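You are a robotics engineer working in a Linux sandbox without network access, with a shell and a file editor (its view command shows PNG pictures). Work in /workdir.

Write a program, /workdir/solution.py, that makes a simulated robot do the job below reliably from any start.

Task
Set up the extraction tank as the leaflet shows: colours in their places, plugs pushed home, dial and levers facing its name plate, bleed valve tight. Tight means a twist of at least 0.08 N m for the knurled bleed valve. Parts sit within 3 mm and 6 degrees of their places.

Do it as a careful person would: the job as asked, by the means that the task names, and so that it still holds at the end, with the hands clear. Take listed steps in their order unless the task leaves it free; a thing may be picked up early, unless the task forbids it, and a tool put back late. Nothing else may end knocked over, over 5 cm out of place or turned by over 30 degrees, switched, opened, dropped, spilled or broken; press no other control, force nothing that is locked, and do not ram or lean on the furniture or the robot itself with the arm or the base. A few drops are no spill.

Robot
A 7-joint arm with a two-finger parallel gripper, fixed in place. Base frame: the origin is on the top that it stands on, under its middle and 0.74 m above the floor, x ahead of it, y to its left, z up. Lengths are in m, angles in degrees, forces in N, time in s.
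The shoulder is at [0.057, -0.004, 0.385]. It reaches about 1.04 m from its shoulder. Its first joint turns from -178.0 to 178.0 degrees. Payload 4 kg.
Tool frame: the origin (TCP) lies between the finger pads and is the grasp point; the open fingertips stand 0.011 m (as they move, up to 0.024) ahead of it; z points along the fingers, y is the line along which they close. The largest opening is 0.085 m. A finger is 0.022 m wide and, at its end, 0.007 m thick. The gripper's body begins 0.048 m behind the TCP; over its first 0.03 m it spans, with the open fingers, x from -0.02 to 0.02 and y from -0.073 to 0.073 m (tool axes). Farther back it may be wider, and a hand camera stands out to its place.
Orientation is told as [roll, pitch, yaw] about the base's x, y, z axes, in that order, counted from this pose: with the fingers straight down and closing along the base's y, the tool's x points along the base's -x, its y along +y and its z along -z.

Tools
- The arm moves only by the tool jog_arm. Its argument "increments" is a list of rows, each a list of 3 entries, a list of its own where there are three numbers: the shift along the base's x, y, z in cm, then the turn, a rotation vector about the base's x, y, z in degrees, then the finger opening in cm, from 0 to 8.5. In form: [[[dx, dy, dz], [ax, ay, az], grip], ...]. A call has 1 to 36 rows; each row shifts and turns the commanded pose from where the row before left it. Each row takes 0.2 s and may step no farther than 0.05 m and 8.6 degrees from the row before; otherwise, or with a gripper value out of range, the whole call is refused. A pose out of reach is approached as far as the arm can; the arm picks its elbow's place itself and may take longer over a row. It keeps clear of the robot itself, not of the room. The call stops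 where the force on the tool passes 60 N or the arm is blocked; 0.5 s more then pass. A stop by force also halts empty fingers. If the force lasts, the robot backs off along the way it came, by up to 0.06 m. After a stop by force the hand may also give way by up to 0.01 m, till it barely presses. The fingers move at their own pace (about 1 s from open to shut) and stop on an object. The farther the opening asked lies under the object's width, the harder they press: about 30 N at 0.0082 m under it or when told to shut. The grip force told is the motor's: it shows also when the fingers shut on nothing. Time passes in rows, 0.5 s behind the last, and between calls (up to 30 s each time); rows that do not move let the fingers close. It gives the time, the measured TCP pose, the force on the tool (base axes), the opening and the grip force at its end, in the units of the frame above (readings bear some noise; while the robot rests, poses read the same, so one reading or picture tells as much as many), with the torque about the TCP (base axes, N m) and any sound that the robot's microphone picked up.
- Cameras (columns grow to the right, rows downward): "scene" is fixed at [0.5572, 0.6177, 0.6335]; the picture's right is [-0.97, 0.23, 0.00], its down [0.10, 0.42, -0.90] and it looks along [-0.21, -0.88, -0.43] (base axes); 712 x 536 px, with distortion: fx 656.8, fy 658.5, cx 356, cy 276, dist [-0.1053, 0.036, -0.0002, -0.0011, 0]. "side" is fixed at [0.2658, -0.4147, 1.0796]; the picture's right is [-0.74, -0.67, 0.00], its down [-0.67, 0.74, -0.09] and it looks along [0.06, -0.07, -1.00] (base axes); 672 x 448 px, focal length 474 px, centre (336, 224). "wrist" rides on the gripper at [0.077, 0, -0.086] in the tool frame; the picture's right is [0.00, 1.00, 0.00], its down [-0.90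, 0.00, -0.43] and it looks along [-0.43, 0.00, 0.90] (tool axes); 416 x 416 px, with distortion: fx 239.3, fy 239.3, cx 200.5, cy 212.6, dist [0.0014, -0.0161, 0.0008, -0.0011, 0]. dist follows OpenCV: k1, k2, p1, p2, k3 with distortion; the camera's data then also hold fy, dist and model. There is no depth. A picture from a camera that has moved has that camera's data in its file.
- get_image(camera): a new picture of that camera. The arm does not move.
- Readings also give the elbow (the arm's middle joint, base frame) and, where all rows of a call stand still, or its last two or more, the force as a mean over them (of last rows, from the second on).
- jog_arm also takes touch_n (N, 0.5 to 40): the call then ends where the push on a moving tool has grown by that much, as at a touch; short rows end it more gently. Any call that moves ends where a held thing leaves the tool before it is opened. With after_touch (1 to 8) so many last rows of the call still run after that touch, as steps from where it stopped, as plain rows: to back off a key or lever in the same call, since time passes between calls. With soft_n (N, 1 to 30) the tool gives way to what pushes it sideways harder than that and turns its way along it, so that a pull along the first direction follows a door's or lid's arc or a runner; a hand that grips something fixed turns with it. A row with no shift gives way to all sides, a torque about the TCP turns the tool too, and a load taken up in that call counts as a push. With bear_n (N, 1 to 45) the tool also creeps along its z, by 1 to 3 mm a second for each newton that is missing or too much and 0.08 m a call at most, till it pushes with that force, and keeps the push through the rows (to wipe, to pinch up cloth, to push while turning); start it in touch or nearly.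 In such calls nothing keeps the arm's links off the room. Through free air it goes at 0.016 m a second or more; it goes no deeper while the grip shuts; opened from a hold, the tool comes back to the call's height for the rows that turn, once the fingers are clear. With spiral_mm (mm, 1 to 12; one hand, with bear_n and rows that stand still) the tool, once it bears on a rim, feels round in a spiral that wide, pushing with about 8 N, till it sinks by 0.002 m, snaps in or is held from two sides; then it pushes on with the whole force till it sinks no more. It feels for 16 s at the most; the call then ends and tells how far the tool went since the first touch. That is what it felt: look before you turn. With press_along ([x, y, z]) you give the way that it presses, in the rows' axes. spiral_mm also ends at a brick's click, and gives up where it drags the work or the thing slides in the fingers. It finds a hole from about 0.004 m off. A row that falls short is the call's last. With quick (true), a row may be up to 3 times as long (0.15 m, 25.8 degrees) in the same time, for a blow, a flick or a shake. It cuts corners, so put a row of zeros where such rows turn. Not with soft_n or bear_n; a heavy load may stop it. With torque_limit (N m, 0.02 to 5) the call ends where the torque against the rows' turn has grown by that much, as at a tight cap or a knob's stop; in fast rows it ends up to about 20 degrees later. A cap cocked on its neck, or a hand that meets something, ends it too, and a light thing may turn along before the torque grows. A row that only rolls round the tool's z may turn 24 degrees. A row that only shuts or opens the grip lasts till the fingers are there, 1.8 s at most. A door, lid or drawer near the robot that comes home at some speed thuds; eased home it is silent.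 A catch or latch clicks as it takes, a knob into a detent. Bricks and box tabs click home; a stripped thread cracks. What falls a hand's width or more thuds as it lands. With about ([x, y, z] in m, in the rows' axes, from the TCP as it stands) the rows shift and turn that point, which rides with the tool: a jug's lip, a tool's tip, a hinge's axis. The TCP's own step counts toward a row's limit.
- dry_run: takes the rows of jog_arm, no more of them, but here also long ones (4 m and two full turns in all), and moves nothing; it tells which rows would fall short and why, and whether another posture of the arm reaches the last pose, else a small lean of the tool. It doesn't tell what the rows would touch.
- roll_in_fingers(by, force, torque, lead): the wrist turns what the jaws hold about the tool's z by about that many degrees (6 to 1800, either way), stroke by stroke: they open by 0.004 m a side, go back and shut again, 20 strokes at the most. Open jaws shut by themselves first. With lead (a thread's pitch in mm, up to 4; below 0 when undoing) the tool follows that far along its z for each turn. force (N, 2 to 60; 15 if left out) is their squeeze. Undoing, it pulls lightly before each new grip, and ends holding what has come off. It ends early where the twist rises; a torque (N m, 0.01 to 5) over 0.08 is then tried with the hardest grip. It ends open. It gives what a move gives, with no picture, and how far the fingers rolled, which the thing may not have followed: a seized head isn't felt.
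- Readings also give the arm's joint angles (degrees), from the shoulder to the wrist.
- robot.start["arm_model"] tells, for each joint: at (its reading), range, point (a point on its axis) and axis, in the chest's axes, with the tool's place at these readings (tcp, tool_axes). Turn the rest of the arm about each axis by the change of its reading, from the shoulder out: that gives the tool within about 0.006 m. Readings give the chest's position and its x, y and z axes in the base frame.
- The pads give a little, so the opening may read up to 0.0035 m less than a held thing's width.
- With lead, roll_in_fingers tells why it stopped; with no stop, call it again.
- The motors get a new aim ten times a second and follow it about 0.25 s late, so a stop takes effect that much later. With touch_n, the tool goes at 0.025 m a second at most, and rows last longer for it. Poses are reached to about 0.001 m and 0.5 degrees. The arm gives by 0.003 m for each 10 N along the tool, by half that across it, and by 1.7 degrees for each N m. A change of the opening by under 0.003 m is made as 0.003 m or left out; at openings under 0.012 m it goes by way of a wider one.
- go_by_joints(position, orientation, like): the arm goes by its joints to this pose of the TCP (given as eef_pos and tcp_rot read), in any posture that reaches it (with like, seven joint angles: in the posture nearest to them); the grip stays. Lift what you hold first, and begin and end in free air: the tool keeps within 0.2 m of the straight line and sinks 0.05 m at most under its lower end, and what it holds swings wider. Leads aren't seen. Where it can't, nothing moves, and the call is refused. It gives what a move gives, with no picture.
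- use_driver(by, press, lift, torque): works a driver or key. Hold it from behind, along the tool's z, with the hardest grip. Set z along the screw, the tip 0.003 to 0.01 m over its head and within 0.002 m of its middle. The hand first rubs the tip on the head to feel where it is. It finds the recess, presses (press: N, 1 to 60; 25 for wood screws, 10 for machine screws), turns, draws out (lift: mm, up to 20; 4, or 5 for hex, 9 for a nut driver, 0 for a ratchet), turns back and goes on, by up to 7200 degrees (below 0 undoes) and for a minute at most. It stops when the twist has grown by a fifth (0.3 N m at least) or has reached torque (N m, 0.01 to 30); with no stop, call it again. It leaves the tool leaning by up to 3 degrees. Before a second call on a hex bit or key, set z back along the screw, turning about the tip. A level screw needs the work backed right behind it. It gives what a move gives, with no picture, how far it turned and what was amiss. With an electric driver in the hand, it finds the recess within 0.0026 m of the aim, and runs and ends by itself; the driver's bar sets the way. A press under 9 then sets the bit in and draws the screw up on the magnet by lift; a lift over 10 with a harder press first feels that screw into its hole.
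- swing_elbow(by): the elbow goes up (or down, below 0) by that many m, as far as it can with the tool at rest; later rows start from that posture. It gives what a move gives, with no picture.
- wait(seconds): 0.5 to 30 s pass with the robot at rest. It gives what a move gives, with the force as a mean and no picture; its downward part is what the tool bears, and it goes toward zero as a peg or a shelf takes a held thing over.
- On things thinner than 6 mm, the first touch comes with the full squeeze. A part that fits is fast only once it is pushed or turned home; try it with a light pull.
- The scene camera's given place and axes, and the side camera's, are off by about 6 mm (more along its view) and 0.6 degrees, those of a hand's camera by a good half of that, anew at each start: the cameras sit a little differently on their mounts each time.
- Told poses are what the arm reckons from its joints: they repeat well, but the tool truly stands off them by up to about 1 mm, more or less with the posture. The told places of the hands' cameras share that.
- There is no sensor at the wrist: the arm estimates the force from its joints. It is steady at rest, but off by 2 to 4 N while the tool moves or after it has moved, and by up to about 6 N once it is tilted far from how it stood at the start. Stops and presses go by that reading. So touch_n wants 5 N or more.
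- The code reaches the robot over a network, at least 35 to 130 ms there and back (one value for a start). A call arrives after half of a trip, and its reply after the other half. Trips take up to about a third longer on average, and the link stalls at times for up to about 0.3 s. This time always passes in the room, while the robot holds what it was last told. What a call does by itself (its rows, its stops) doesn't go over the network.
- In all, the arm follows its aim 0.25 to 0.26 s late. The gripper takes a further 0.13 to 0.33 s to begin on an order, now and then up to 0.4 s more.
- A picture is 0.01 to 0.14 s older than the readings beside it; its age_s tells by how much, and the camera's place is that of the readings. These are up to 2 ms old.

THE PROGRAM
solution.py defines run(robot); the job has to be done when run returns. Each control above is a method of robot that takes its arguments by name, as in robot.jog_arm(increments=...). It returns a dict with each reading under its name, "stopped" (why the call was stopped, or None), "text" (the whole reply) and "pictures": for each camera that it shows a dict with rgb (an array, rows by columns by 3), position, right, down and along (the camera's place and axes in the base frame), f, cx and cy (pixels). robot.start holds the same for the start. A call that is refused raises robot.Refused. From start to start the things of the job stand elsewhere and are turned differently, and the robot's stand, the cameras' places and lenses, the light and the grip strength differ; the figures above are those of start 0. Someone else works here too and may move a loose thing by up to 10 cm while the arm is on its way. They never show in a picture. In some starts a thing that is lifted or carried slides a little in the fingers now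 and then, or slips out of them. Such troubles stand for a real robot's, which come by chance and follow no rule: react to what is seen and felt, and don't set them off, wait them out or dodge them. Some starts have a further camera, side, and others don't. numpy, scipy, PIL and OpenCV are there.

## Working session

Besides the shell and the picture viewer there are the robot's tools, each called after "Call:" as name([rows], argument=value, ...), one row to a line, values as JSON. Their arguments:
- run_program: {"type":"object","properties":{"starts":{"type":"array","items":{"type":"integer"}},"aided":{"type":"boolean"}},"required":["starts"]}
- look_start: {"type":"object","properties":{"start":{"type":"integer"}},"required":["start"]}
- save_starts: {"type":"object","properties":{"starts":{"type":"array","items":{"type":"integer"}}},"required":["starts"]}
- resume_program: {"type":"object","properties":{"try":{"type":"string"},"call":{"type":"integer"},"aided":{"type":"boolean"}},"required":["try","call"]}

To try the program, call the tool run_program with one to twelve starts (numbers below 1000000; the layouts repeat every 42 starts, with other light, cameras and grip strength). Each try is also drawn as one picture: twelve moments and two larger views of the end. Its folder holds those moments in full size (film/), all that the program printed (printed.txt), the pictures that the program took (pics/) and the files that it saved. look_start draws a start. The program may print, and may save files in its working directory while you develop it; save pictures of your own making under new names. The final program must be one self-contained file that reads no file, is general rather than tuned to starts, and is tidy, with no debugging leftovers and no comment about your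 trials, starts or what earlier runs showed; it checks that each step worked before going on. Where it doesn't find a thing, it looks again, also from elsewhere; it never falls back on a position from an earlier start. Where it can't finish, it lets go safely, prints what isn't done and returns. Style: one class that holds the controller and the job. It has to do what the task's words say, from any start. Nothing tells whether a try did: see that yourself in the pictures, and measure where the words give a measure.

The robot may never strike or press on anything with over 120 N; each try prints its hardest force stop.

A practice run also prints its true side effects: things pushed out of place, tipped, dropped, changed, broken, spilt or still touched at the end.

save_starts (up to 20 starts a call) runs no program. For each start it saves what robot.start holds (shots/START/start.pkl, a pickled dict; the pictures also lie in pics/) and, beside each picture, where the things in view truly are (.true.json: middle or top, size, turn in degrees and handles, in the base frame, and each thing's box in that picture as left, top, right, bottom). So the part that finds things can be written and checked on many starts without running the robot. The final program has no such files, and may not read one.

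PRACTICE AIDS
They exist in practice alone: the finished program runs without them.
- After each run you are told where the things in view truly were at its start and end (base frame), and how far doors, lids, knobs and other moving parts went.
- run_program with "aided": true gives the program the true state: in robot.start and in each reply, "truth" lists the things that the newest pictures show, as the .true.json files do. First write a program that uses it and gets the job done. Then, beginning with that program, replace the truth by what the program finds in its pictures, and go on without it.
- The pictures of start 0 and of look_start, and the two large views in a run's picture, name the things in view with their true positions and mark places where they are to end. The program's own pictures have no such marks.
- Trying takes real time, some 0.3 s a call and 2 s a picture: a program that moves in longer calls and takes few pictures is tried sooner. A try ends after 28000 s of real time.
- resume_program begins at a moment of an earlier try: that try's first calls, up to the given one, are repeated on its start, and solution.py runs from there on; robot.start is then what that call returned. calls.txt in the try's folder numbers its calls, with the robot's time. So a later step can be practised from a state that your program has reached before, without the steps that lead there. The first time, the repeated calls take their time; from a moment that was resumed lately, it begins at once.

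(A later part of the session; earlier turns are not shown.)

Call:
run_program(starts=[0,1,2,5,7,9,13,17,21,24,27,34], aided=true)

```text
start 0: the program ran to its end; ended at 527 s after 224 calls; force stops 0; side effects: ex lid is still touched; picture: runs/014_start0/film.png
truly, at the start (base frame, m): extraction tank middle [0.31, -0.461, 0.036], turned -169.0 degrees; white tube rack middle [0.351, -0.745, 0.021], turned 112.0 degrees; teal tank lid middle [0.208, -0.817, 0.021], turned -70.0 degrees; red collection tube middle [0.17, -0.27, 0.031], turned 90.0 degrees; yellow collection tube middle [0.125, -0.293, 0.025], turned -65.0 degrees; blue collection tube middle [0.17, -0.32, 0.031], turned 90.0 degrees; vacuum gauge middle [0.34, -0.31, 0.043], turned 90.0 degrees; knurled bleed valve middle [0.34, -0.23, 0.024], turned 90.0 degrees; white stopcock middle [0.116, -0.335, 0.006], turned -50.0 degrees; red sorbent cartridge middle [0.201, -0.142, 0.01], turned -92.0 degrees; white stopcock middle [0.103, -0.241, 0.006], turned -164.0 degrees; yellow sorbent cartridge middle [0.367, -0.163, 0.01], turned 92.0 degrees; white stopcock middle [0.311, -0.165, 0.006], turned 72.0 degrees; blue sorbent cartridge middle [0.28, -0.157, 0.012], turned 9.0 degrees; cartridge board middle [0.255, -0.27, 0.012], turned 90.0 degrees
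truly, at the end (base frame, m): extraction tank middle [0.31, -0.461, 0.036], turned -169.0 degrees; white tube rack middle [0.31, -0.461, 0.025], turned -169.0 degrees; teal tank lid middle [0.351, -0.321, 0.148], turned 34.0 degrees; red collection tube middle [0.355, -0.452, 0.039], turned 86.0 degrees; yellow collection tube middle [0.31, -0.461, 0.039], turned -64.0 degrees; blue collection tube middle [0.265, -0.469, 0.039], turned 86.0 degrees; vacuum gauge middle [0.34, -0.31, 0.043], turned 90.0 degrees; knurled bleed valve middle [0.34, -0.23, 0.024], turned 90.0 degrees; white stopcock middle [0.116, -0.335, 0.006], turned -50.0 degrees; red sorbent cartridge middle [0.201, -0.142, 0.01], turned -92.0 degrees; white stopcock middle [0.103, -0.241, 0.006], turned -164.0 degrees; yellow sorbent cartridge middle [0.367, -0.163, 0.01], turned 92.0 degrees; white stopcock middle [0.311, -0.165, 0.006], turned 72.0 degrees; blue sorbent cartridge middle [0.28, -0.157, 0.012], turned 9.0 degrees; cartridge board middle [0.255, -0.27, 0.012], turned 90.0 degrees
3, in assemble
    self.install(name, site)
    ~~~~~~~~~~~~^^^^^^^^^^^^
  File "solution.py", line 1814, in install
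    move = self.carry_out(move)
  File "solution.py", line 1792, in carry_out
    self.locate(move.site.base.name)
    ~~~~~~~~~~~^^^^^^^^^^^^^^^^^^^^^
  File "solution.py", line 1567, in locate
    raise Stuck(f"can't make out the {name}")
<run_path>.Stuck: can't make out the tank

start 1: the program ran to its end; ended at 496 s after 204 calls; force stops 0; side effects: none; picture: runs/014_start1/film.png
truly, at the start (base frame, m): extraction tank middle [0.595, 0.358, 0.036], turned -116.0 degrees; white tube rack middle [0.858, 0.382, 0.021], turned 174.0 degrees; teal tank lid middle [0.89, 0.222, 0.021], turned 82.0 degrees; red collection tube middle [0.263, 0.383, 0.025], turned 17.0 degrees; yellow collection tube middle [0.332, 0.215, 0.031], turned -179.0 degrees; blue collection tube middle [0.259, 0.317, 0.025], turned 26.0 degrees; vacuum gauge middle [0.427, 0.434, 0.014], turned -106.0 degrees; knurled bleed valve middle [0.339, 0.385, 0.024], turned -179.0 degrees; white stopcock middle [0.362, 0.175, 0.008], turned -77.0 degrees; red sorbent cartridge middle [0.298, 0.148, 0.012], turned -160.0 degrees; white stopcock middle [0.38, 0.32, 0.029], turned 1.0 degrees; yellow sorbent cartridge middle [0.438, 0.097, 0.01], turned -83.0 degrees; white stopcock middle [0.275, 0.239, 0.006], turned 128.0 degrees; blue sorbent cartridge middle [0.381, 0.272, 0.047], turned -179.0 degrees; cartridge board middle [0.38, 0.3, 0.012], turned -179.0 degrees; leaflet middle [0.538, -0.021, 0.133], turned 178.0 degrees
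truly, at the end (base frame, m): extraction tank middle [0.595, 0.358, 0.036], turned -116.0 degrees; white tube rack middle [0.596, 0.359, 0.025], turned -116.0 degrees; teal tank lid middle [0.89, 0.222, 0.021], turned 82.0 degrees; red collection tube middle [0.616, 0.4, 0.039], turned 35.0 degrees; yellow collection tube middle [0.595, 0.358, 0.039], turned 177.0 degrees; blue collection tube middle [0.576, 0.318, 0.039], turned 20.0 degrees; vacuum gauge middle [0.427, 0.434, 0.014], turned -106.0 degrees; knurled bleed valve middle [0.339, 0.385, 0.024], turned -179.0 degrees; white stopcock middle [0.362, 0.175, 0.008], turned -77.0 degrees; red sorbent cartridge middle [0.298, 0.148, 0.012], turned -160.0 degrees; white stopcock middle [0.38, 0.32, 0.029], turned 1.0 degrees; yellow sorbent cartridge middle [0.438, 0.097, 0.01], turned -83.0 degrees; white stopcock middle [0.275, 0.239, 0.006], turned 128.0 degrees; blue sorbent cartridge middle [0.381, 0.272, 0.047], turned -179.0 degrees; lid board middle [0.829, 0.321, 0.003], turned -179.0 degrees; manifold y valve middle [1.179, 0.168, 0.045], turned 0.0 degrees
last):
  File "solution.py", line 1939, in guarded
    try: f()
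         ~^^
  File "solution.py", line 1854, in work
    self.assemble()
    ~~~~~~~~~~~~~^^
  File "solution.py", line 1843, in assemble
    self.install(name, site)
    ~~~~~~~~~~~~^^^^^^^^^^^^
  File "solution.py", line 1821, in install
    raise Stuck(f"the {name} isn't in its place")
<run_path>.Stuck: the lid isn't in its place

start 2: the program ran to its end; ended at 664 s after 260 calls; force stops 0; side effects: ex lid is still touched; picture: runs/014_start2/film.png
truly, at the start (base frame, m): extraction tank middle [0.585, 0.349, 0.036], turned 91.0 degrees; white tube rack middle [0.831, 0.437, 0.021], turned -178.0 degrees; teal tank lid middle [0.814, 0.29, 0.021], turned 1.0 degrees; red collection tube middle [0.374, 0.209, 0.025], turned -39.0 degrees; yellow collection tube middle [0.214, 0.207, 0.025], turned -128.0 degrees; blue collection tube middle [0.306, 0.225, 0.025], turned -5.0 degrees; vacuum gauge middle [0.373, 0.486, 0.014], turned -117.0 degrees; knurled bleed valve middle [0.28, 0.44, 0.024], turned 180.0 degrees; white stopcock middle [0.37, 0.374, 0.029], turned 0.0 degrees; red sorbent cartridge middle [0.278, 0.297, 0.046], turned -52.0 degrees; white stopcock middle [0.261, 0.491, 0.006], turned -153.0 degrees; yellow sorbent cartridge middle [0.37, 0.327, 0.047], turned 180.0 degrees; white stopcock middle [0.22, 0.286, 0.008], turned -137.0 degrees; blue sorbent cartridge middle [0.202, 0.409, 0.01], turned -155.0 degrees; leaflet middle [0.501, -0.037, 0.133], turned 165.0 degrees
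truly, at the end (base frame, m): extraction tank middle [0.585, 0.349, 0.036], turned 91.0 degrees; white tube rack middle [0.586, 0.349, 0.025], turned 91.0 degrees; teal tank lid middle [0.263, 0.334, 0.142], turned 61.0 degrees; red collection tube middle [0.586, 0.303, 0.039], turned -40.0 degrees; yellow collection tube middle [0.585, 0.349, 0.039], turned -156.0 degrees; blue collection tube middle [0.586, 0.395, 0.039], turned -2.0 degrees; vacuum gauge middle [0.373, 0.486, 0.014], turned -117.0 degrees; knurled bleed valve middle [0.28, 0.44, 0.024], turned 180.0 degrees; white stopcock middle [0.37, 0.374, 0.029], turned 0.0 degrees; red sorbent cartridge middle [0.278, 0.297, 0.046], turned -52.0 degrees; white stopcock middle [0.261, 0.491, 0.006], turned -153.0 degrees; yellow sorbent cartridge middle [0.37, 0.327, 0.047], turned 180.0 degrees; white stopcock middle [0.22, 0.286, 0.008], turned -137.0 degrees; blue sorbent cartridge middle [0.202, 0.409, 0.01], turned -155.0 degrees; cartridge board middle [0.32, 0.355, 0.012], turned -180.0 degrees
3, in assemble
    self.install(name, site)
    ~~~~~~~~~~~~^^^^^^^^^^^^
  File "solution.py", line 1814, in install
    move = self.carry_out(move)
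  File "solution.py", line 1792, in carry_out
    self.locate(move.site.base.name)
    ~~~~~~~~~~~^^^^^^^^^^^^^^^^^^^^^
  File "solution.py", line 1567, in locate
    raise Stuck(f"can't make out the {name}")
<run_path>.Stuck: can't make out the tank

start 5: the program ran to its end; ended at 917 s after 355 calls; force stops 0; side effects: ex lid is still touched; picture: runs/014_start5/film.png
truly, at the start (base frame, m): extraction tank middle [0.737, -0.154, 0.036], turned 45.0 degrees; white tube rack middle [0.945, -0.354, 0.021], turned -40.0 degrees; teal tank lid middle [0.799, -0.392, 0.021], turned 131.0 degrees; red collection tube middle [0.453, -0.071, 0.031], turned 135.0 degrees; yellow collection tube middle [0.418, -0.099, 0.025], turned -142.0 degrees; blue collection tube middle [0.446, -0.152, 0.025], turned 59.0 degrees; vacuum gauge middle [0.631, 0.066, 0.013], turned 28.0 degrees; knurled bleed valve middle [0.544, 0.078, 0.024], turned 135.0 degrees; white stopcock middle [0.377, -0.009, 0.008], turned 170.0 degrees; red sorbent cartridge middle [0.35, -0.065, 0.012], turned 165.0 degrees; white stopcock middle [0.512, 0.13, 0.007], turned -172.0 degrees; yellow sorbent cartridge middle [0.528, -0.066, 0.047], turned 135.0 degrees; white stopcock middle [0.407, 0.028, 0.006], turned -124.0 degrees; blue sorbent cartridge middle [0.44, 0.104, 0.01], turned -45.0 degrees; cartridge board middle [0.513, -0.01, 0.012], turned 135.0 degrees; leaflet middle [0.451, -0.381, 0.133], turned 134.0 degrees
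truly, at the end (base frame, m): extraction tank middle [0.736, -0.154, 0.036], turned 44.0 degrees; white tube rack middle [0.738, -0.154, 0.025], turned -136.0 degrees; teal tank lid middle [0.394, 0.317, 0.15], turned -69.0 degrees; red collection tube middle [0.705, -0.187, 0.039], turned 141.0 degrees; yellow collection tube middle [0.738, -0.155, 0.039], turned -149.0 degrees; blue collection tube middle [0.771, -0.122, 0.039], turned 41.0 degrees; vacuum gauge middle [0.631, 0.066, 0.013], turned 28.0 degrees; knurled bleed valve middle [0.544, 0.078, 0.024], turned 135.0 degrees; white stopcock middle [0.377, -0.009, 0.008], turned 170.0 degrees; red sorbent cartridge middle [0.35, -0.065, 0.012], turned 165.0 degrees; white stopcock middle [0.512, 0.13, 0.007], turned -171.0 degrees; yellow sorbent cartridge middle [0.528, -0.065, 0.047], turned 136.0 degrees; white stopcock middle [0.407, 0.028, 0.006], turned -124.0 degrees; blue sorbent cartridge middle [0.44, 0.104, 0.01], turned -45.0 degrees; cartridge board middle [0.513, -0.01, 0.012], turned 135.0 degrees
elf.carry_out(move)
  File "solution.py", line 1792, in carry_out
    self.locate(move.site.base.name)
    ~~~~~~~~~~~^^^^^^^^^^^^^^^^^^^^^
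  File "solution.py", line 1566, in locate
    self.hunt(name)
    ~~~~~~~~~^^^^^^
  File "solution.py", line 1905, in g
    r=f(j,*a,**k)
  File "solution.py", line 1547, in hunt
    raise Stuck(f"can't find the {name}")
<run_path>.Stuck: can't find the tank

start 7: the program ran to its end; ended at 736 s after 332 calls; force stops 0; side effects: ex lid is still touched; picture: runs/014_start7/film.png
truly, at the start (base frame, m): extraction tank middle [0.691, -0.154, 0.036], turned -63.0 degrees; white tube rack middle [0.828, -0.338, 0.021], turned 138.0 degrees; teal tank lid middle [0.744, -0.461, 0.021], turned -47.0 degrees; red collection tube middle [0.343, -0.015, 0.009], turned -137.0 degrees; yellow collection tube middle [0.339, -0.121, 0.025], turned 64.0 degrees; blue collection tube middle [0.388, -0.142, 0.025], turned -128.0 degrees; vacuum gauge middle [0.496, 0.126, 0.012], turned -11.0 degrees; knurled bleed valve middle [0.509, 0.043, 0.024], turned 135.0 degrees; white stopcock middle [0.415, -0.173, 0.008], turned -161.0 degrees; red sorbent cartridge middle [0.632, 0.039, 0.01], turned -154.0 degrees; white stopcock middle [0.491, -0.032, 0.029], turned -45.0 degrees; yellow sorbent cartridge middle [0.416, 0.064, 0.01], turned -5.0 degrees; white stopcock middle [0.322, -0.061, 0.006], turned -113.0 degrees; blue sorbent cartridge middle [0.358, 0.035, 0.01], turned 99.0 degrees; cartridge board middle [0.477, -0.046, 0.012], turned 135.0 degrees; leaflet middle [0.3, -0.382, 0.133], turned 136.0 degrees
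truly, at the end (base frame, m): extraction tank middle [0.629, -0.171, 0.036], turned -61.0 degrees; white tube rack middle [0.629, -0.173, 0.025], turned 119.0 degrees; teal tank lid middle [0.568, -0.077, 0.143], turned -62.0 degrees; red collection tube middle [0.606, -0.133, 0.039], turned -147.0 degrees; yellow collection tube middle [0.628, -0.173, 0.039], turned 66.0 degrees; blue collection tube middle [0.651, -0.212, 0.039], turned -123.0 degrees; vacuum gauge middle [0.496, 0.126, 0.012], turned -11.0 degrees; knurled bleed valve middle [0.509, 0.043, 0.024], turned 135.0 degrees; white stopcock middle [0.415, -0.173, 0.008], turned -161.0 degrees; red sorbent cartridge middle [0.632, 0.039, 0.01], turned -154.0 degrees; white stopcock middle [0.491, -0.032, 0.029], turned -45.0 degrees; yellow sorbent cartridge middle [0.416, 0.064, 0.01], turned -5.0 degrees; white stopcock middle [0.322, -0.06, 0.006], turned -113.0 degrees; blue sorbent cartridge middle [0.358, 0.035, 0.01], turned 99.0 degrees; cartridge board middle [0.477, -0.046, 0.012], turned 135.0 degrees; leaflet middle [0.3, -0.382, 0.133], turned 136.0 degrees
3, in assemble
    self.install(name, site)
    ~~~~~~~~~~~~^^^^^^^^^^^^
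  File "solution.py", line 1814, in install
    move = self.carry_out(move)
  File "solution.py", line 1792, in carry_out
    self.locate(move.site.base.name)
    ~~~~~~~~~~~^^^^^^^^^^^^^^^^^^^^^
  File "solution.py", line 1567, in locate
    raise Stuck(f"can't make out the {name}")
<run_path>.Stuck: can't make out the tank

start 9: the program ran to its end; ended at 657 s after 267 calls; force stops 0; side effects: ex lid is still touched; picture: runs/014_start9/film.png
truly, at the start (base frame, m): extraction tank middle [0.59, 0.363, 0.036], turned -113.0 degrees; white tube rack middle [0.91, 0.401, 0.021], turned 4.0 degrees; teal tank lid middle [0.848, 0.223, 0.021], turned 168.0 degrees; red collection tube middle [0.262, 0.406, 0.025], turned 10.0 degrees; yellow collection tube middle [0.263, 0.445, 0.025], turned -84.0 degrees; blue collection tube middle [0.287, 0.266, 0.031], turned 86.0 degrees; vacuum gauge middle [0.41, 0.39, 0.043], turned -180.0 degrees; knurled bleed valve middle [0.33, 0.39, 0.024], turned -180.0 degrees; white stopcock middle [0.266, 0.359, 0.006], turned 21.0 degrees; red sorbent cartridge middle [0.258, 0.295, 0.01], turned -123.0 degrees; white stopcock middle [0.401, 0.429, 0.008], turned 98.0 degrees; yellow sorbent cartridge middle [0.256, 0.229, 0.01], turned 34.0 degrees; white stopcock middle [0.256, 0.172, 0.006], turned -164.0 degrees; blue sorbent cartridge middle [0.421, 0.148, 0.01], turned -94.0 degrees
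truly, at the end (base frame, m): extraction tank middle [0.59, 0.363, 0.036], turned -113.0 degrees; white tube rack middle [0.591, 0.363, 0.025], turned 67.0 degrees; teal tank lid middle [0.081, 0.357, 0.159], turned 66.0 degrees; red collection tube middle [0.609, 0.406, 0.039], turned 13.0 degrees; yellow collection tube middle [0.591, 0.363, 0.039], turned -91.0 degrees; blue collection tube middle [0.574, 0.321, 0.039], turned 80.0 degrees; vacuum gauge middle [0.41, 0.39, 0.043], turned 180.0 degrees; knurled bleed valve middle [0.33, 0.39, 0.024], turned 180.0 degrees; white stopcock middle [0.266, 0.359, 0.006], turned 21.0 degrees; red sorbent cartridge middle [0.258, 0.295, 0.01], turned -123.0 degrees; white stopcock middle [0.401, 0.429, 0.008], turned 98.0 degrees; yellow sorbent cartridge middle [0.256, 0.231, 0.01], turned 81.0 degrees; white stopcock middle [0.256, 0.172, 0.006], turned -164.0 degrees; blue sorbent cartridge middle [0.421, 0.148, 0.01], turned -94.0 degrees; cartridge board middle [0.37, 0.305, 0.012], turned 180.0 degrees
elf.carry_out(move)
  File "solution.py", line 1792, in carry_out
    self.locate(move.site.base.name)
    ~~~~~~~~~~~^^^^^^^^^^^^^^^^^^^^^
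  File "solution.py", line 1566, in locate
    self.hunt(name)
    ~~~~~~~~~^^^^^^
  File "solution.py", line 1905, in g
    r=f(j,*a,**k)
  File "solution.py", line 1547, in hunt
    raise Stuck(f"can't find the {name}")
<run_path>.Stuck: can't find the tank

start 13: the program ran to its end; ended at 640 s after 313 calls; force stops 0; side effects: none; picture: runs/014_start13/film.png
truly, at the start (base frame, m): extraction tank middle [0.746, -0.139, 0.036], turned 56.0 degrees; white tube rack middle [0.933, -0.348, 0.021], turned -50.0 degrees; teal tank lid middle [0.794, -0.385, 0.021], turned 139.0 degrees; red collection tube middle [0.446, -0.154, 0.025], turned 176.0 degrees; yellow collection tube middle [0.417, -0.035, 0.031], turned 135.0 degrees; blue collection tube middle [0.406, -0.088, 0.025], turned -48.0 degrees; vacuum gauge middle [0.634, 0.069, 0.013], turned -119.0 degrees; knurled bleed valve middle [0.544, 0.078, 0.024], turned 135.0 degrees; white stopcock middle [0.358, -0.018, 0.006], turned 50.0 degrees; red sorbent cartridge middle [0.431, 0.096, 0.01], turned -49.0 degrees; white stopcock middle [0.526, 0.003, 0.029], turned -45.0 degrees; yellow sorbent cartridge middle [0.511, -0.091, 0.046], turned 108.0 degrees; white stopcock middle [0.492, 0.1, 0.01], turned -171.0 degrees; blue sorbent cartridge middle [0.408, 0.045, 0.012], turned -155.0 degrees
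truly, at the end (base frame, m): extraction tank middle [0.746, -0.139, 0.036], turned 56.0 degrees; white tube rack middle [0.747, -0.139, 0.025], turned -124.0 degrees; teal tank lid middle [0.723, -0.156, 0.087], turned 132.0 degrees; red collection tube middle [0.721, -0.177, 0.039], turned 162.0 degrees; yellow collection tube middle [0.748, -0.138, 0.039], turned 137.0 degrees; blue collection tube middle [0.774, -0.101, 0.039], turned -45.0 degrees; vacuum gauge middle [0.634, 0.069, 0.013], turned -119.0 degrees; knurled bleed valve middle [0.544, 0.078, 0.024], turned 135.0 degrees; white stopcock middle [0.358, -0.018, 0.006], turned 50.0 degrees; red sorbent cartridge middle [0.431, 0.096, 0.01], turned -49.0 degrees; white stopcock middle [0.526, 0.003, 0.029], turned -45.0 degrees; yellow sorbent cartridge middle [0.511, -0.091, 0.046], turned 108.0 degrees; white stopcock middle [0.492, 0.1, 0.01], turned -171.0 degrees; blue sorbent cartridge middle [0.408, 0.045, 0.012], turned -155.0 degrees
.install(name, site)
    ~~~~~~~~~~~~^^^^^^^^^^^^
  File "solution.py", line 1814, in install
    move = self.carry_out(move)
  File "solution.py", line 1798, in carry_out
    self.hunt(thing.name)
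    ~~~~~~~~~^^^^^^^^^^^^
  File "solution.py", line 1905, in g
    r=f(j,*a,**k)
  File "solution.py", line 1547, in hunt
    raise Stuck(f"can't find the {name}")
<run_path>.Stuck: can't find the lid

start 17: the program ran to its end; ended at 108 s after 30 calls; force stops 0; side effects: none; picture: runs/014_start17/film.png
truly, at the start (base frame, m): extraction tank middle [0.689, -0.145, 0.036], turned -23.0 degrees; white tube rack middle [0.927, -0.296, 0.021], turned 99.0 degrees; teal tank lid middle [0.812, -0.395, 0.021], turned 126.0 degrees; red collection tube middle [0.546, 0.164, 0.009], turned -14.0 degrees; yellow collection tube middle [0.371, 0.02, 0.009], turned 36.0 degrees; blue collection tube middle [0.488, -0.106, 0.031], turned 135.0 degrees; vacuum gauge middle [0.601, 0.021, 0.043], turned 135.0 degrees; knurled bleed valve middle [0.544, 0.078, 0.024], turned 135.0 degrees; white stopcock middle [0.471, 0.11, 0.006], turned 123.0 degrees; red sorbent cartridge middle [0.417, -0.107, 0.014], turned -173.0 degrees; white stopcock middle [0.446, 0.081, 0.006], turned 83.0 degrees; yellow sorbent cartridge middle [0.65, 0.051, 0.01], turned 36.0 degrees; white stopcock middle [0.442, -0.156, 0.006], turned 154.0 degrees; blue sorbent cartridge middle [0.361, -0.049, 0.014], turned 144.0 degrees; cartridge board middle [0.513, -0.01, 0.012], turned 135.0 degrees; leaflet middle [0.369, -0.342, 0.133], turned 141.0 degrees
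truly, at the end (base frame, m): extraction tank middle [0.689, -0.145, 0.036], turned -23.0 degrees; white tube rack middle [0.927, -0.296, 0.021], turned 99.0 degrees; teal tank lid middle [0.812, -0.395, 0.021], turned 126.0 degrees; red collection tube middle [0.546, 0.164, 0.009], turned -14.0 degrees; yellow collection tube middle [0.371, 0.02, 0.009], turned 36.0 degrees; blue collection tube middle [0.488, -0.106, 0.031], turned 135.0 degrees; vacuum gauge middle [0.601, 0.021, 0.043], turned 135.0 degrees; knurled bleed valve middle [0.544, 0.078, 0.024], turned 135.0 degrees; white stopcock middle [0.471, 0.11, 0.006], turned 123.0 degrees; red sorbent cartridge middle [0.417, -0.107, 0.014], turned -173.0 degrees; white stopcock middle [0.446, 0.081, 0.006], turned 83.0 degrees; yellow sorbent cartridge middle [0.65, 0.051, 0.01], turned 36.0 degrees; white stopcock middle [0.442, -0.156, 0.006], turned 154.0 degrees; blue sorbent cartridge middle [0.361, -0.049, 0.014], turned 144.0 degrees; lid board middle [0.874, -0.311, 0.003], turned 130.0 degrees; manifold y valve middle [0.988, -0.679, 0.045], turned -45.0 degrees
ast):
  File "solution.py", line 1939, in guarded
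    try: f()
         ~^^
  File "solution.py", line 1854, in work
    self.assemble()
    ~~~~~~~~~~~~~^^
  File "solution.py", line 1843, in assemble
    self.install(name, site)
    ~~~~~~~~~~~~^^^^^^^^^^^^
  File "solution.py", line 1821, in install
    raise Stuck(f"the {name} isn't in its place")
<run_path>.Stuck: the rack isn't in its place

start 21: the program ran to its end; ended at 694 s after 290 calls; force stops 0; side effects: ex lid is still touched; picture: runs/014_start21/film.png
truly, at the start (base frame, m): extraction tank middle [0.564, -0.223, 0.036], turned 167.0 degrees; white tube rack middle [0.805, -0.319, 0.021], turned 133.0 degrees; teal tank lid middle [0.718, -0.401, 0.021], turned 133.0 degrees; red collection tube middle [0.346, -0.106, 0.031], turned 135.0 degrees; yellow collection tube middle [0.261, -0.111, 0.009], turned 136.0 degrees; blue collection tube middle [0.382, -0.141, 0.031], turned 135.0 degrees; vacuum gauge middle [0.551, 0.025, 0.017], turned -129.0 degrees; knurled bleed valve middle [0.438, 0.043, 0.024], turned 135.0 degrees; white stopcock middle [0.326, -0.148, 0.009], turned -95.0 degrees; red sorbent cartridge middle [0.297, 0.006, 0.012], turned 106.0 degrees; white stopcock middle [0.385, -0.071, 0.029], turned -17.0 degrees; yellow sorbent cartridge middle [0.215, -0.017, 0.01], turned 120.0 degrees; white stopcock middle [0.401, 0.085, 0.008], turned 102.0 degrees; blue sorbent cartridge middle [0.335, -0.184, 0.01], turned 157.0 degrees
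truly, at the end (base frame, m): extraction tank middle [0.564, -0.223, 0.036], turned 167.0 degrees; white tube rack middle [0.564, -0.224, 0.025], turned 167.0 degrees; teal tank lid middle [0.434, -0.296, 0.153], turned -148.0 degrees; red collection tube middle [0.608, -0.234, 0.039], turned 131.0 degrees; yellow collection tube middle [0.564, -0.223, 0.039], turned -74.0 degrees; blue collection tube middle [0.519, -0.214, 0.039], turned 139.0 degrees; vacuum gauge middle [0.551, 0.025, 0.017], turned -129.0 degrees; knurled bleed valve middle [0.438, 0.043, 0.024], turned 135.0 degrees; white stopcock middle [0.326, -0.148, 0.009], turned -95.0 degrees; red sorbent cartridge middle [0.297, 0.006, 0.012], turned 106.0 degrees; white stopcock middle [0.385, -0.071, 0.029], turned -17.0 degrees; yellow sorbent cartridge middle [0.215, -0.017, 0.01], turned 120.0 degrees; white stopcock middle [0.401, 0.085, 0.008], turned 102.0 degrees; blue sorbent cartridge middle [0.335, -0.184, 0.01], turned 157.0 degrees; leaflet middle [0.33, -0.437, 0.133], turned 128.0 degrees; cartridge board middle [0.406, -0.046, 0.012], turned 135.0 degrees
3, in assemble
    self.install(name, site)
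    ~~~~~~~~~~~~^^^^^^^^^^^^
  File "solution.py", line 1814, in install
    move = self.carry_out(move)
  File "solution.py", line 1792, in carry_out
    self.locate(move.site.base.name)
    ~~~~~~~~~~~^^^^^^^^^^^^^^^^^^^^^
  File "solution.py", line 1567, in locate
    raise Stuck(f"can't make out the {name}")
<run_path>.Stuck: can't make out the tank

start 24: the program ran to its end; ended at 900 s after 380 calls; force stops 0; side effects: ex lid is still touched; picture: runs/014_start24/film.png
truly, at the start (base frame, m): extraction tank middle [0.581, -0.255, 0.036], turned 59.0 degrees; white tube rack middle [0.843, -0.374, 0.021], turned -21.0 degrees; teal tank lid middle [0.745, -0.479, 0.021], turned 145.0 degrees; red collection tube middle [0.31, -0.05, 0.009], turned -139.0 degrees; yellow collection tube middle [0.347, -0.015, 0.009], turned 45.0 degrees; blue collection tube middle [0.384, -0.228, 0.009], turned -43.0 degrees; vacuum gauge middle [0.535, -0.015, 0.04], turned 71.0 degrees; knurled bleed valve middle [0.474, 0.007, 0.024], turned 135.0 degrees; white stopcock middle [0.442, 0.059, 0.006], turned 135.0 degrees; red sorbent cartridge middle [0.422, -0.101, 0.047], turned 125.0 degrees; white stopcock middle [0.391, 0.011, 0.006], turned 126.0 degrees; yellow sorbent cartridge middle [0.267, -0.161, 0.01], turned 17.0 degrees; white stopcock middle [0.359, -0.181, 0.008], turned -176.0 degrees; blue sorbent cartridge middle [0.238, -0.087, 0.01], turned -41.0 degrees; leaflet middle [0.274, -0.463, 0.133], turned 127.0 degrees; cartridge board middle [0.442, -0.081, 0.012], turned 135.0 degrees
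truly, at the end (base frame, m): extraction tank middle [0.581, -0.255, 0.036], turned 59.0 degrees; white tube rack middle [0.58, -0.255, 0.025], turned 59.0 degrees; teal tank lid middle [0.677, -0.139, 0.155], turned 60.0 degrees; red collection tube middle [0.556, -0.294, 0.039], turned 169.0 degrees; yellow collection tube middle [0.58, -0.256, 0.039], turned -17.0 degrees; blue collection tube middle [0.604, -0.216, 0.039], turned -56.0 degrees; vacuum gauge middle [0.537, -0.016, 0.04], turned 71.0 degrees; knurled bleed valve middle [0.476, 0.006, 0.024], turned 135.0 degrees; white stopcock middle [0.441, 0.059, 0.006], turned 135.0 degrees; red sorbent cartridge middle [0.424, -0.102, 0.047], turned 125.0 degrees; white stopcock middle [0.391, 0.012, 0.006], turned 128.0 degrees; yellow sorbent cartridge middle [0.267, -0.161, 0.01], turned 17.0 degrees; white stopcock middle [0.35, -0.185, 0.006], turned 135.0 degrees; blue sorbent cartridge middle [0.238, -0.087, 0.01], turned -41.0 degrees; cartridge board middle [0.444, -0.082, 0.012], turned 135.0 degrees; lid board middle [0.777, -0.434, 0.003], turned 145.0 degrees
3, in assemble
    self.install(name, site)
    ~~~~~~~~~~~~^^^^^^^^^^^^
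  File "solution.py", line 1814, in install
    move = self.carry_out(move)
  File "solution.py", line 1792, in carry_out
    self.locate(move.site.base.name)
    ~~~~~~~~~~~^^^^^^^^^^^^^^^^^^^^^
  File "solution.py", line 1567, in locate
    raise Stuck(f"can't make out the {name}")
<run_path>.Stuck: can't make out the tank

start 27: the program ran to its end; ended at 749 s after 278 calls; force stops 0; side effects: ex lid is still touched; picture: runs/014_start27/film.png
truly, at the start (base frame, m): extraction tank middle [0.599, 0.251, 0.036], turned -175.0 degrees; white tube rack middle [0.835, 0.38, 0.021], turned 178.0 degrees; teal tank lid middle [0.893, 0.267, 0.021], turned 177.0 degrees; red collection tube middle [0.273, 0.176, 0.025], turned -104.0 degrees; yellow collection tube middle [0.36, 0.155, 0.025], turned 94.0 degrees; blue collection tube middle [0.275, 0.24, 0.025], turned -41.0 degrees; vacuum gauge middle [0.41, 0.39, 0.043], turned -180.0 degrees; knurled bleed valve middle [0.33, 0.39, 0.024], turned 180.0 degrees; white stopcock middle [0.275, 0.4, 0.008], turned 141.0 degrees; red sorbent cartridge middle [0.338, 0.247, 0.046], turned 94.0 degrees; white stopcock middle [0.37, 0.324, 0.029], turned 0.0 degrees; yellow sorbent cartridge middle [0.42, 0.277, 0.047], turned 180.0 degrees; white stopcock middle [0.265, 0.298, 0.006], turned 161.0 degrees; blue sorbent cartridge middle [0.407, 0.168, 0.013], turned -56.0 degrees; cartridge board middle [0.37, 0.305, 0.012], turned -180.0 degrees
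truly, at the end (base frame, m): extraction tank middle [0.692, 0.204, 0.036], turned -167.0 degrees; white tube rack middle [0.691, 0.204, 0.025], turned -167.0 degrees; teal tank lid middle [0.708, 0.157, 0.14], turned 90.0 degrees; red collection tube middle [0.737, 0.214, 0.039], turned -89.0 degrees; yellow collection tube middle [0.692, 0.204, 0.039], turned 97.0 degrees; blue collection tube middle [0.647, 0.194, 0.039], turned -38.0 degrees; vacuum gauge middle [0.41, 0.39, 0.043], turned -180.0 degrees; knurled bleed valve middle [0.33, 0.39, 0.024], turned 180.0 degrees; white stopcock middle [0.275, 0.4, 0.008], turned 141.0 degrees; red sorbent cartridge middle [0.338, 0.247, 0.046], turned 94.0 degrees; white stopcock middle [0.37, 0.324, 0.029], turned 0.0 degrees; yellow sorbent cartridge middle [0.42, 0.277, 0.047], turned 180.0 degrees; white stopcock middle [0.265, 0.298, 0.006], turned 161.0 degrees; blue sorbent cartridge middle [0.407, 0.168, 0.013], turned -56.0 degrees; leaflet middle [0.552, -0.077, 0.133], turned 175.0 degrees; lid board middle [0.865, 0.32, 0.003], turned -171.0 degrees
3, in assemble
    self.install(name, site)
    ~~~~~~~~~~~~^^^^^^^^^^^^
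  File "solution.py", line 1814, in install
    move = self.carry_out(move)
  File "solution.py", line 1792, in carry_out
    self.locate(move.site.base.name)
    ~~~~~~~~~~~^^^^^^^^^^^^^^^^^^^^^
  File "solution.py", line 1567, in locate
    raise Stuck(f"can't make out the {name}")
<run_path>.Stuck: can't make out the tank

start 34: the program ran to its end; ended at 704 s after 293 calls; force stops 0; side effects: ex lid is still touched; picture: runs/014_start34/film.png
truly, at the start (base frame, m): extraction tank middle [0.511, -0.195, 0.036], turned 30.0 degrees; white tube rack middle [0.818, -0.356, 0.021], turned 44.0 degrees; teal tank lid middle [0.698, -0.47, 0.021], turned 128.0 degrees; red collection tube middle [0.348, -0.106, 0.031], turned 135.0 degrees; yellow collection tube middle [0.237, -0.091, 0.025], turned 94.0 degrees; blue collection tube middle [0.383, -0.141, 0.031], turned 135.0 degrees; vacuum gauge middle [0.296, -0.146, 0.011], turned 153.0 degrees; knurled bleed valve middle [0.44, 0.042, 0.024], turned 135.0 degrees; white stopcock middle [0.457, -0.068, 0.029], turned -45.0 degrees; red sorbent cartridge middle [0.412, 0.105, 0.01], turned 99.0 degrees; white stopcock middle [0.52, 0.038, 0.006], turned 23.0 degrees; yellow sorbent cartridge middle [0.423, -0.101, 0.047], turned 135.0 degrees; white stopcock middle [0.333, -0.18, 0.006], turned -178.0 degrees; blue sorbent cartridge middle [0.245, 0.056, 0.01], turned 133.0 degrees; leaflet middle [0.364, -0.406, 0.133], turned 135.0 degrees
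truly, at the end (base frame, m): extraction tank middle [0.511, -0.195, 0.036], turned 30.0 degrees; white tube rack middle [0.511, -0.195, 0.025], turned -149.0 degrees; teal tank lid middle [0.723, -0.065, 0.168], turned 120.0 degrees; red collection tube middle [0.471, -0.219, 0.039], turned 138.0 degrees; yellow collection tube middle [0.511, -0.196, 0.039], turned 89.0 degrees; blue collection tube middle [0.551, -0.172, 0.039], turned 134.0 degrees; vacuum gauge middle [0.296, -0.146, 0.011], turned 152.0 degrees; knurled bleed valve middle [0.44, 0.042, 0.024], turned 135.0 degrees; white stopcock middle [0.457, -0.068, 0.029], turned -45.0 degrees; red sorbent cartridge middle [0.412, 0.105, 0.01], turned 99.0 degrees; white stopcock middle [0.52, 0.038, 0.006], turned 23.0 degrees; yellow sorbent cartridge middle [0.423, -0.101, 0.047], turned 135.0 degrees; white stopcock middle [0.333, -0.18, 0.006], turned -178.0 degrees; blue sorbent cartridge middle [0.245, 0.056, 0.01], turned 133.0 degrees; cartridge board middle [0.408, -0.046, 0.012], turned 135.0 degrees; lid board middle [0.724, -0.389, 0.003], turned 129.0 degrees
3, in assemble
    self.install(name, site)
    ~~~~~~~~~~~~^^^^^^^^^^^^
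  File "solution.py", line 1814, in install
    move = self.carry_out(move)
  File "solution.py", line 1792, in carry_out
    self.locate(move.site.base.name)
    ~~~~~~~~~~~^^^^^^^^^^^^^^^^^^^^^
  File "solution.py", line 1567, in locate
    raise Stuck(f"can't make out the {name}")
<run_path>.Stuck: can't make out the tank
```

```bash
cd /workdir; grep -H "touch_up" runs/014_start*/log.txt | sed 's/runs.014_start//; s/.log.txt: *touch_up//; s/tilt.*yaw//; s/  */ /g' | awk '{printf "%s | ", $0} NR%2==0{print ""}' | cut -c1-200
```

```text
0 tank [0.4 1.4] sup 0.61 err [-0.6 1. 0. ] -169.2/-169.0 | 0 rack [ 0.1 -0.1] sup 0.59 err [-0.6 0.3 0. ] -169.3/-169.0 | 
0 rack [-0.2 -0.4] sup 0.49 err [-0.9 -0.1 0. ] -169.4/-170.0 | 0 rack [0.2 0.3] sup 0.52 err [-0.6 1.1 0. ] -169.5/-170.0 | 
0 tank [0. 0.] sup 0.00 err [-0.5 1.4 0. ] -169.3/-169.0 | 1 tank [ 1.3 -0.4] sup 0.35 err [-0.2 0.9 0. ] -116.1/-116.0 | 
1 rack [-0.9 0.4] sup 0.69 err [-0.7 0.5 0. ] -116.0/-116.0 | 1 rack [ 0.2 -0.8] sup 0.51 err [-1.3 -0.2 0. ] -116.3/-116.0 | 
1 rack [ 1.2 -0.6] sup 0.70 err [-0. -0.7 0. ] -116.4/-116.0 | 1 rack [-0.9 1. ] sup 0.66 err [-1.1 0.4 0. ] -116.2/-116.0 | 
13 tank [-0.3 0.4] sup 0.31 err [ 0.4 -0. 0. ] 55.6/56.0 | 13 rack [-0.1 0.3] sup 0.56 err [0.4 0.6 0. ] 55.7/-124.0 | 
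13 rack [ 0.3 -0. ] sup 0.38 err [0.8 0.6 0. ] 55.8/-124.0 | 13 rack [-0.7 -1.1] sup 0.55 err [0.2 0.9 0. ] 55.8/-124.0 | 
13 rack [-0.2 -0.1] sup 0.30 err [ 0.1 -0.1 0. ] 55.7/-124.0 | 13 tank [0. 0.] sup 0.00 err [ 1. -0.8 0. ] 55.6/56.0 | 
2 tank [ 0.3 -0.3] sup 0.47 err [ 2.4 0.2 -0. ] 91.2/91.0 | 2 rack [-0.4 0.2] sup 0.72 err [ 0.5 0.4 -0. ] 91.3/91.0 | 
2 rack [-1.2 -0.4] sup 0.50 err [ 0.1 0.2 -0. ] 91.4/91.0 | 2 rack [ 0.2 -0.1] sup 0.55 err [ 0.8 0.3 -0. ] 91.3/91.0 | 
2 tank [0. 0.] sup 0.00 err [ 1. -0.3 -0. ] 91.4/91.0 | 21 tank [-0.3 0.7] sup 0.50 err [ 0. -0.4 0. ] 167.3/167.0 | 
21 rack [-0.4 0. ] sup 0.68 err [-0.5 0.3 0. ] 167.1/167.0 | 21 board [-0.1 0.8] sup 0.50 err [-0.5 1. -0.1] 135.3/135.0 | 
21 rack [0.2 0.5] sup 0.82 err [-0.1 0.8 0. ] 167.2/167.0 | 21 rack [ 0.1 -0.2] sup 0.77 err [0. 0.2 0. ] 167.2/167.0 | 
21 tank [0. 0.] sup 0.00 err [ 0.4 -1. 0. ] 167.4/167.0 | 24 tank [-0.6 0.4] sup 0.32 err [-0.6 1. -0. ] 59.2/59.0 | 
24 board [0.3 0. ] sup 0.53 err [-0. 0.3 -0. ] 135.1/135.0 | 24 rack [-0.2 0.8] sup 0.72 err [-0.3 1.5 -0. ] 59.2/59.0 | 
24 board [0.4 0.4] sup 0.65 err [ 0.4 0.7 -0. ] 135.1/135.0 | 24 rack [-0.2 0.1] sup 0.59 err [-0.2 1.2 -0. ] 59.2/59.0 | 
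24 board [-1.1 -0.6] sup 0.58 err [-0.7 0. -0. ] 135.2/135.0 | 24 rack [ 0. -0.1] sup 0.72 err [ 0.2 0.7 -0. ] 59.1/59.0 | 
24 tank [0. 0.] sup 0.00 err [ 0.1 1. -0. ] 59.3/59.0 | 27 tank [ 0.2 -0.2] sup 0.48 err [-0.5 -0.1 0. ] -174.9/-175.0 | 
27 rack [-0.3 -0.1] sup 0.70 err [-0.3 -0.3 0. ] -174.7/-175.0 | 27 rack [ 0.3 -0.2] sup 0.73 err [ 0. -0. 0.] -174.9/-175.0 | 
27 rack [-0.1 -0.1] sup 0.68 err [0.2 0. 0. ] -174.8/-175.0 | 27 tank [0. 0.] sup 0.00 err [0.1 0.2 0. ] -174.8/-175.0 | 
27 tank [0. 0.] sup 0.00 err [-93.8 47.1 -0. ] -174.9/-167.0 | 34 tank [-0.3 0.3] sup 0.32 err [0.4 0.8 0. ] 30.6/30.0 | 
34 rack [-0. 0.] sup 0.63 err [0.3 0.2 0. ] 31.0/-149.0 | 34 rack [ 0.4 -0.5] sup 0.66 err [ 0.6 -0.1 0. ] 31.0/-149.0 | 
34 rack [-0.5 -0.3] sup 0.68 err [0.2 0.8 0. ] 31.0/-149.0 | 34 tank [0. 0.] sup 0.00 err [1. 0.5 0. ] 30.5/30.0 | 
5 tank [-0.5 0.4] sup 0.27 err [-2.3 2.2 0. ] 44.9/45.0 | 5 tank [-0.4 -0.4] sup 0.36 err [0.1 0.6 0. ] 44.8/45.0 | 
5 rack [-0.5 0.2] sup 0.63 err [1.1 0.8 0. ] 44.8/-135.0 | 5 rack [ 0.1 -0. ] sup 0.81 err [0.7 0. 0. ] 44.6/-136.0 | 
5 rack [-0. -0.6] sup 0.50 err [ 0.8 -0.9 0. ] 44.6/-136.0 | 5 rack [1.5 0.1] sup 0.51 err [-0.4 -1.2 0. ] 44.6/-136.0 | 
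5 tank [0. 0.] sup 0.00 err [ 1.8 -1. 0. ] 44.5/44.0 | 7 tank [-1. -0.5] sup 0.51 err [-0.8 -0.3 0. ] -60.7/-61.0 | 
7 board [ 0.3 -0.1] sup 0.73 err [ 0.2 0.1 -0. ] 134.8/135.0 | 7 rack [-0. 0.4] sup 0.81 err [-0.8 0.4 0. ] -60.7/119.0 | 
7 rack [-0.2 -0. ] sup 0.72 err [-1.2 0.3 0. ] -60.7/119.0 | 7 rack [-0.5 0.5] sup 0.71 err [-1.3 0.7 0. ] -60.7/119.0 | 
7 tank [0. 0.] sup 0.00 err [-0.5 0.3 0. ] -60.7/-61.0 | 9 tank [-1. 0.2] sup 0.31 err [ 1.3 1.2 -0. ] -112.6/-113.0 | 
9 rack [ 0.7 -0.8] sup 0.52 err [ 0.9 -0.1 -0. ] -112.8/67.0 | 9 rack [-1.1 -0.2] sup 0.74 err [-0.9 -0.1 -0. ] -112.7/67.0 | 
9 rack [0.4 0.1] sup 0.62 err [-0.2 0.2 -0. ] -112.8/67.0 | 9 rack [ 0.2 -0.4] sup 0.69 err [ 0.1 0.3 -0. ] -112.6/67.0 | 
```

```bash
cd /workdir; grep -H "choose\|HUNT\|left the\|FAILED\|take False\|REFUSED" runs/014_start*/log.txt | grep -v "tube -> rack cost [0-9]\.\|tube -> rack cost 1" | sed 's/runs.014_start//; s/.log.txt: *//; s/ M \[[^]]*\]//;s/tip .*//; s/choose/ /; s/  */ /g' | cut -c1-130 | uniq -c | cut -c6-
```

```text
 1 0 rack -> tank cost 25.5 w32.0 pick10 place10 cam+ 
 1 0 red tube -> rack cost 7.4 w18.0 pick0 place0 cam+ 
 1 0 yellow tube -> rack cost 6.9 w18.0 pick0 place0 cam+ 
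 1 0 blue tube -> rack cost 5.1 w18.0 pick0 place0 cam+ 
 1 0 lid -> tank cost 12.5 w26.0 pick20 place20 cam+ 
 3 0HUNT tank
 1 1 rack -> ground cost 13.4 w32.0 pick40 place40 cam- 
 1 1 rack -> tank cost 11.8 w32.0 pick0 place0 cam- 
 1 1 red tube -> rack cost 2.9 w18.0 pick1 place0 cam+ 
 1 1 red tube -> rack cost 3.0 w18.0 pick2 place0 cam- 
 1 1 yellow tube -> rack cost 4.8 w18.0 pick1 place0 cam+ 
 1 1 blue tube -> rack cost 4.0 w18.0 pick0 place0 cam+ 
 1 1 none
 1 13 rack -> ground cost 23.1 w32.0 pick50 place50 cam+ 
 1 13 rack -> tank cost 10.2 w32.0 pick0 place0 cam+ 
 1 13 red tube -> rack cost 2.8 w18.0 pick0 place0 cam- 
 1 13 yellow tube -> rack cost 4.9 w18.0 pick1 place0 cam- 
 1 13 yellow tube -> rack cost 2.9 w18.0 pick1 place0 cam+ 
 1 13 blue tube -> rack cost 4.8 w18.0 pick0 place0 cam- 
 1 13 lid -> ground cost 12.4 w26.0 pick20 place20 cam+ 
 1 13 lid -> tank cost 3.8 w26.0 pick0 place0 cam+ 
 1 13HUNT tank
 1 13261 507s go_b p [ 722.8 -159.3 178.5] F [0.4 2.3 3.4] w15.4 g0 stopped: the held thing left the tool
 1 13HUNT lid
 1 17 none
 1 2 rack -> ground cost 12.0 w32.0 pick39 place35 cam+ 
 1 2take False
 1 2 rack -> ground cost 13.0 w32.0 pick40 place40 cam+ 
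 1 2 rack -> tank cost 10.5 w32.0 pick0 place0 cam+ 
 1 2 red tube -> rack cost 4.0 w18.0 pick1 place0 cam- 
 1 2 yellow tube -> rack cost 8.7 w18.0 pick15 place15 cam- 
 1 2 blue tube -> rack cost 5.5 w18.0 pick0 place0 cam- 
 1 2 lid -> tank cost 8.9 w26.0 pick15 place15 cam+ 
 1 2HUNT tank
 4 2REFUSED go_by_joints it found no way there; nothing moved
 1 2TRAVEL FAILED
 2 2HUNT tank
 1 21 rack -> ground cost 7.4 w32.0 pick20 place20 cam+ 
 1 21 rack -> tank cost 10.6 w32.0 pick0 place0 cam- 
 1 21 red tube -> rack cost 6.8 w18.0 pick0 place0 cam- 
 1 21 yellow tube -> ground cost 13.9 w18.0 pick15 place14 cam+ 
 1 21 yellow tube -> board cost 15.5 w18.0 pick45 place44 cam- 
 1 21 yellow tube -> rack cost 9.0 w18.0 pick1 place0 cam+ 
 1 21 blue tube -> rack cost 4.6 w18.0 pick1 place0 cam- 
 1 21 lid -> tank cost 5.1 w26.0 pick10 place10 cam+ 
 3 21HUNT tank
 1 24 rack -> ground cost 11.0 w32.0 pick25 place25 cam+ 
 1 24 rack -> tank cost 11.2 w32.0 pick0 place0 cam- 
 1 24 red tube -> board cost 36.9 w18.0 pick21 place74 cam+ 
 1 24 red tube -> rack cost 6.6 w18.0 pick1 place0 cam+ 
 1 24 yellow tube -> board cost 36.9 w18.0 pick47 place44 cam+ 
 1 24 yellow tube -> rack cost 3.5 w18.0 pick3 place0 cam- 
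 1 24 blue tube -> board cost 19.2 w18.0 pick30 place59 cam- 
 1 24 blue tube -> rack cost 6.7 w18.0 pick1 place0 cam- 
 1 24 lid -> tank cost 12.2 w26.0 pick20 place20 cam+ 
 1 24281 644s go_b p [ 739.2 -473.3 86.3] F [-0.9 0.3 -0.7] w17.2 g0 stopped: the held thing left the tool
 1 24HUNT lid
 1 24 lid -> tank cost 12.2 w26.0 pick20 place20 cam+ 
 3 24HUNT tank
 6 24REFUSED go_by_joints it found no way there; nothing moved
 1 24TRAVEL FAILED
 3 24REFUSED go_by_joints it found no way there; nothing moved
 1 27 rack -> ground cost 11.1 w32.0 pick30 place30 cam- 
 1 27 rack -> tank cost 10.2 w32.0 pick0 place0 cam+ 
 1 27 red tube -> rack cost 8.2 w18.0 pick0 place0 cam- 
 1 27 yellow tube -> rack cost 5.5 w18.0 pick0 place0 cam+ 
 1 27 blue tube -> rack cost 6.0 w18.0 pick0 place0 cam- 
 1 27 lid -> tank cost 22.3 w26.0 pick25 place25 cam+ 
 1 27HUNT tank
 1 27 lid -> tank cost 8.0 w26.0 pick29 place25 cam+ 
 1 27HUNT tank
 2 27LOOK FAILED (array([0.4, 0.3, 0. ]), 0.23)
 2 27HUNT tank
 1 34 rack -30 -> ground cost 53.7 w32.0 pick30 place30 cam- 
 4 34REFUSED go_by_joints it found no way there; nothing moved
 1 34TRAVEL FAILED
 1 34 rack -30 -> ground cost 11.4 w32.0 pick30 place30 cam- 
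 4 34REFUSED go_by_joints it found no way there; nothing moved
 1 34TRAVEL FAILED
 1 34 rack -30 -> ground cost 12.3 w32.0 pick30 place30 cam- 
 4 34REFUSED go_by_joints it found no way there; nothing moved
 1 34TRAVEL FAILED
 1 34 rack -30 -> ground cost 13.4 w32.0 pick30 place30 cam- 
 1 34 rack -> tank cost 11.0 w32.0 pick0 place0 cam- 
 1 34 red tube -> rack cost 6.5 w18.0 pick1 place0 cam- 
 1 34 yellow tube -> rack cost 10.8 w18.0 pick30 place30 cam- 
 1 34 blue tube -> rack cost 4.6 w18.0 pick1 place0 cam- 
 1 34 lid -> tank cost 7.7 w26.0 pick15 place15 cam+ 
 1 34HUNT tank
 4 34REFUSED go_by_joints it found no way there; nothing moved
 1 34TRAVEL FAILED
 3 34REFUSED go_by_joints it found no way there; nothing moved
 1 34HUNT tank
 3 34REFUSED go_by_joints it found no way there; nothing moved
 1 34HUNT tank
 1 5 rack -> ground cost 21.2 w32.0 pick45 place45 cam- 
 1 5 rack -> tank cost 11.0 w32.0 pick0 place0 cam- 
 1 5 rack -> tank cost 11.7 w32.0 pick30 place0 cam- 
 1 5 red tube -> rack cost 3.1 w18.0 pick2 place0 cam+ 
 1 5 yellow tube -> rack cost 4.4 w18.0 pick1 place0 cam- 
 1 5 blue tube -> rack cost 2.9 w18.0 pick1 place0 cam- 
 1 5 blue tube -> rack cost 8.0 w18.0 pick6 place15 cam+ 
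 1 5 lid -> ground cost 15.8 w26.0 pick20 place20 cam+ 
 1 5take False
 1 5 lid -> ground cost 14.0 w26.0 pick21 place20 cam- 
 1 5 lid -> tank cost 3.9 w26.0 pick0 place0 cam+ 
 2 5REFUSED go_by_joints it found no way there; nothing moved
 1 5HUNT tank
 1 5REFUSED go_by_joints it found no way there; nothing moved
 1 5HUNT tank
 4 5REFUSED go_by_joints it found no way there; nothing moved
 1 5TRAVEL FAILED
 4 5REFUSED go_by_joints it found no way there; nothing moved
 1 5TRAVEL FAILED
 1 7HUNT tank
 1 7 rack -> ground cost 9.2 w32.0 pick25 place25 cam+ 
 1 7 rack -> tank cost 10.1 w32.0 pick0 place0 cam- 
 1 7 red tube -> board cost 38.0 w18.0 pick21 place74 cam+ 
 1 7 red tube -> rack cost 3.7 w18.0 pick1 place0 cam+ 
 1 7 yellow tube -> rack cost 6.8 w18.0 pick0 place0 cam- 
 1 7 blue tube -> rack cost 4.6 w18.0 pick0 place0 cam- 
 1 7 lid -> tank cost 9.3 w26.0 pick15 place15 cam+ 
 1 7HUNT tank
 5 7REFUSED go_by_joints it found no way there; nothing moved
 1 7TRAVEL FAILED
 4 7REFUSED go_by_joints it found no way there; nothing moved
 1 7TRAVEL FAILED
 4 7REFUSED go_by_joints it found no way there; nothing moved
 1 7TRAVEL FAILED
 4 7REFUSED go_by_joints it found no way there; nothing moved
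 1 7TRAVEL FAILED
 1 7LOOK FAILED (array([ 0.6, -0.2, 0. ]), 0.3)
 7 7REFUSED go_by_joints it found no way there; nothing moved
 1 7TRAVEL FAILED
 3 7REFUSED go_by_joints it found no way there; nothing moved
 2 7HUNT tank
 4 7REFUSED go_by_joints it found no way there; nothing moved
 1 7TRAVEL FAILED
 3 7REFUSED go_by_joints it found no way there; nothing moved
 1 9 rack -> ground cost 17.4 w32.0 pick50 place50 cam- 
 1 9 rack -> tank cost 11.2 w32.0 pick0 place0 cam+ 
 1 9 red tube -> rack cost 2.9 w18.0 pick1 place0 cam- 
 1 9 red tube -> rack cost 2.8 w18.0 pick1 place0 cam+ 
 1 9 yellow tube -> rack cost 2.8 w18.0 pick0 place0 cam+ 
 1 9 blue tube -> rack cost 5.2 w18.0 pick1 place0 cam+ 
 1 9 lid -> tank cost 12.2 w26.0 pick20 place20 cam- 
 4 9REFUSED go_by_joints it found no way there; nothing moved
 1 9TRAVEL FAILED
 1 9HUNT tank
 4 9REFUSED go_by_joints it found no way there; nothing moved
 1 9TRAVEL FAILED
```

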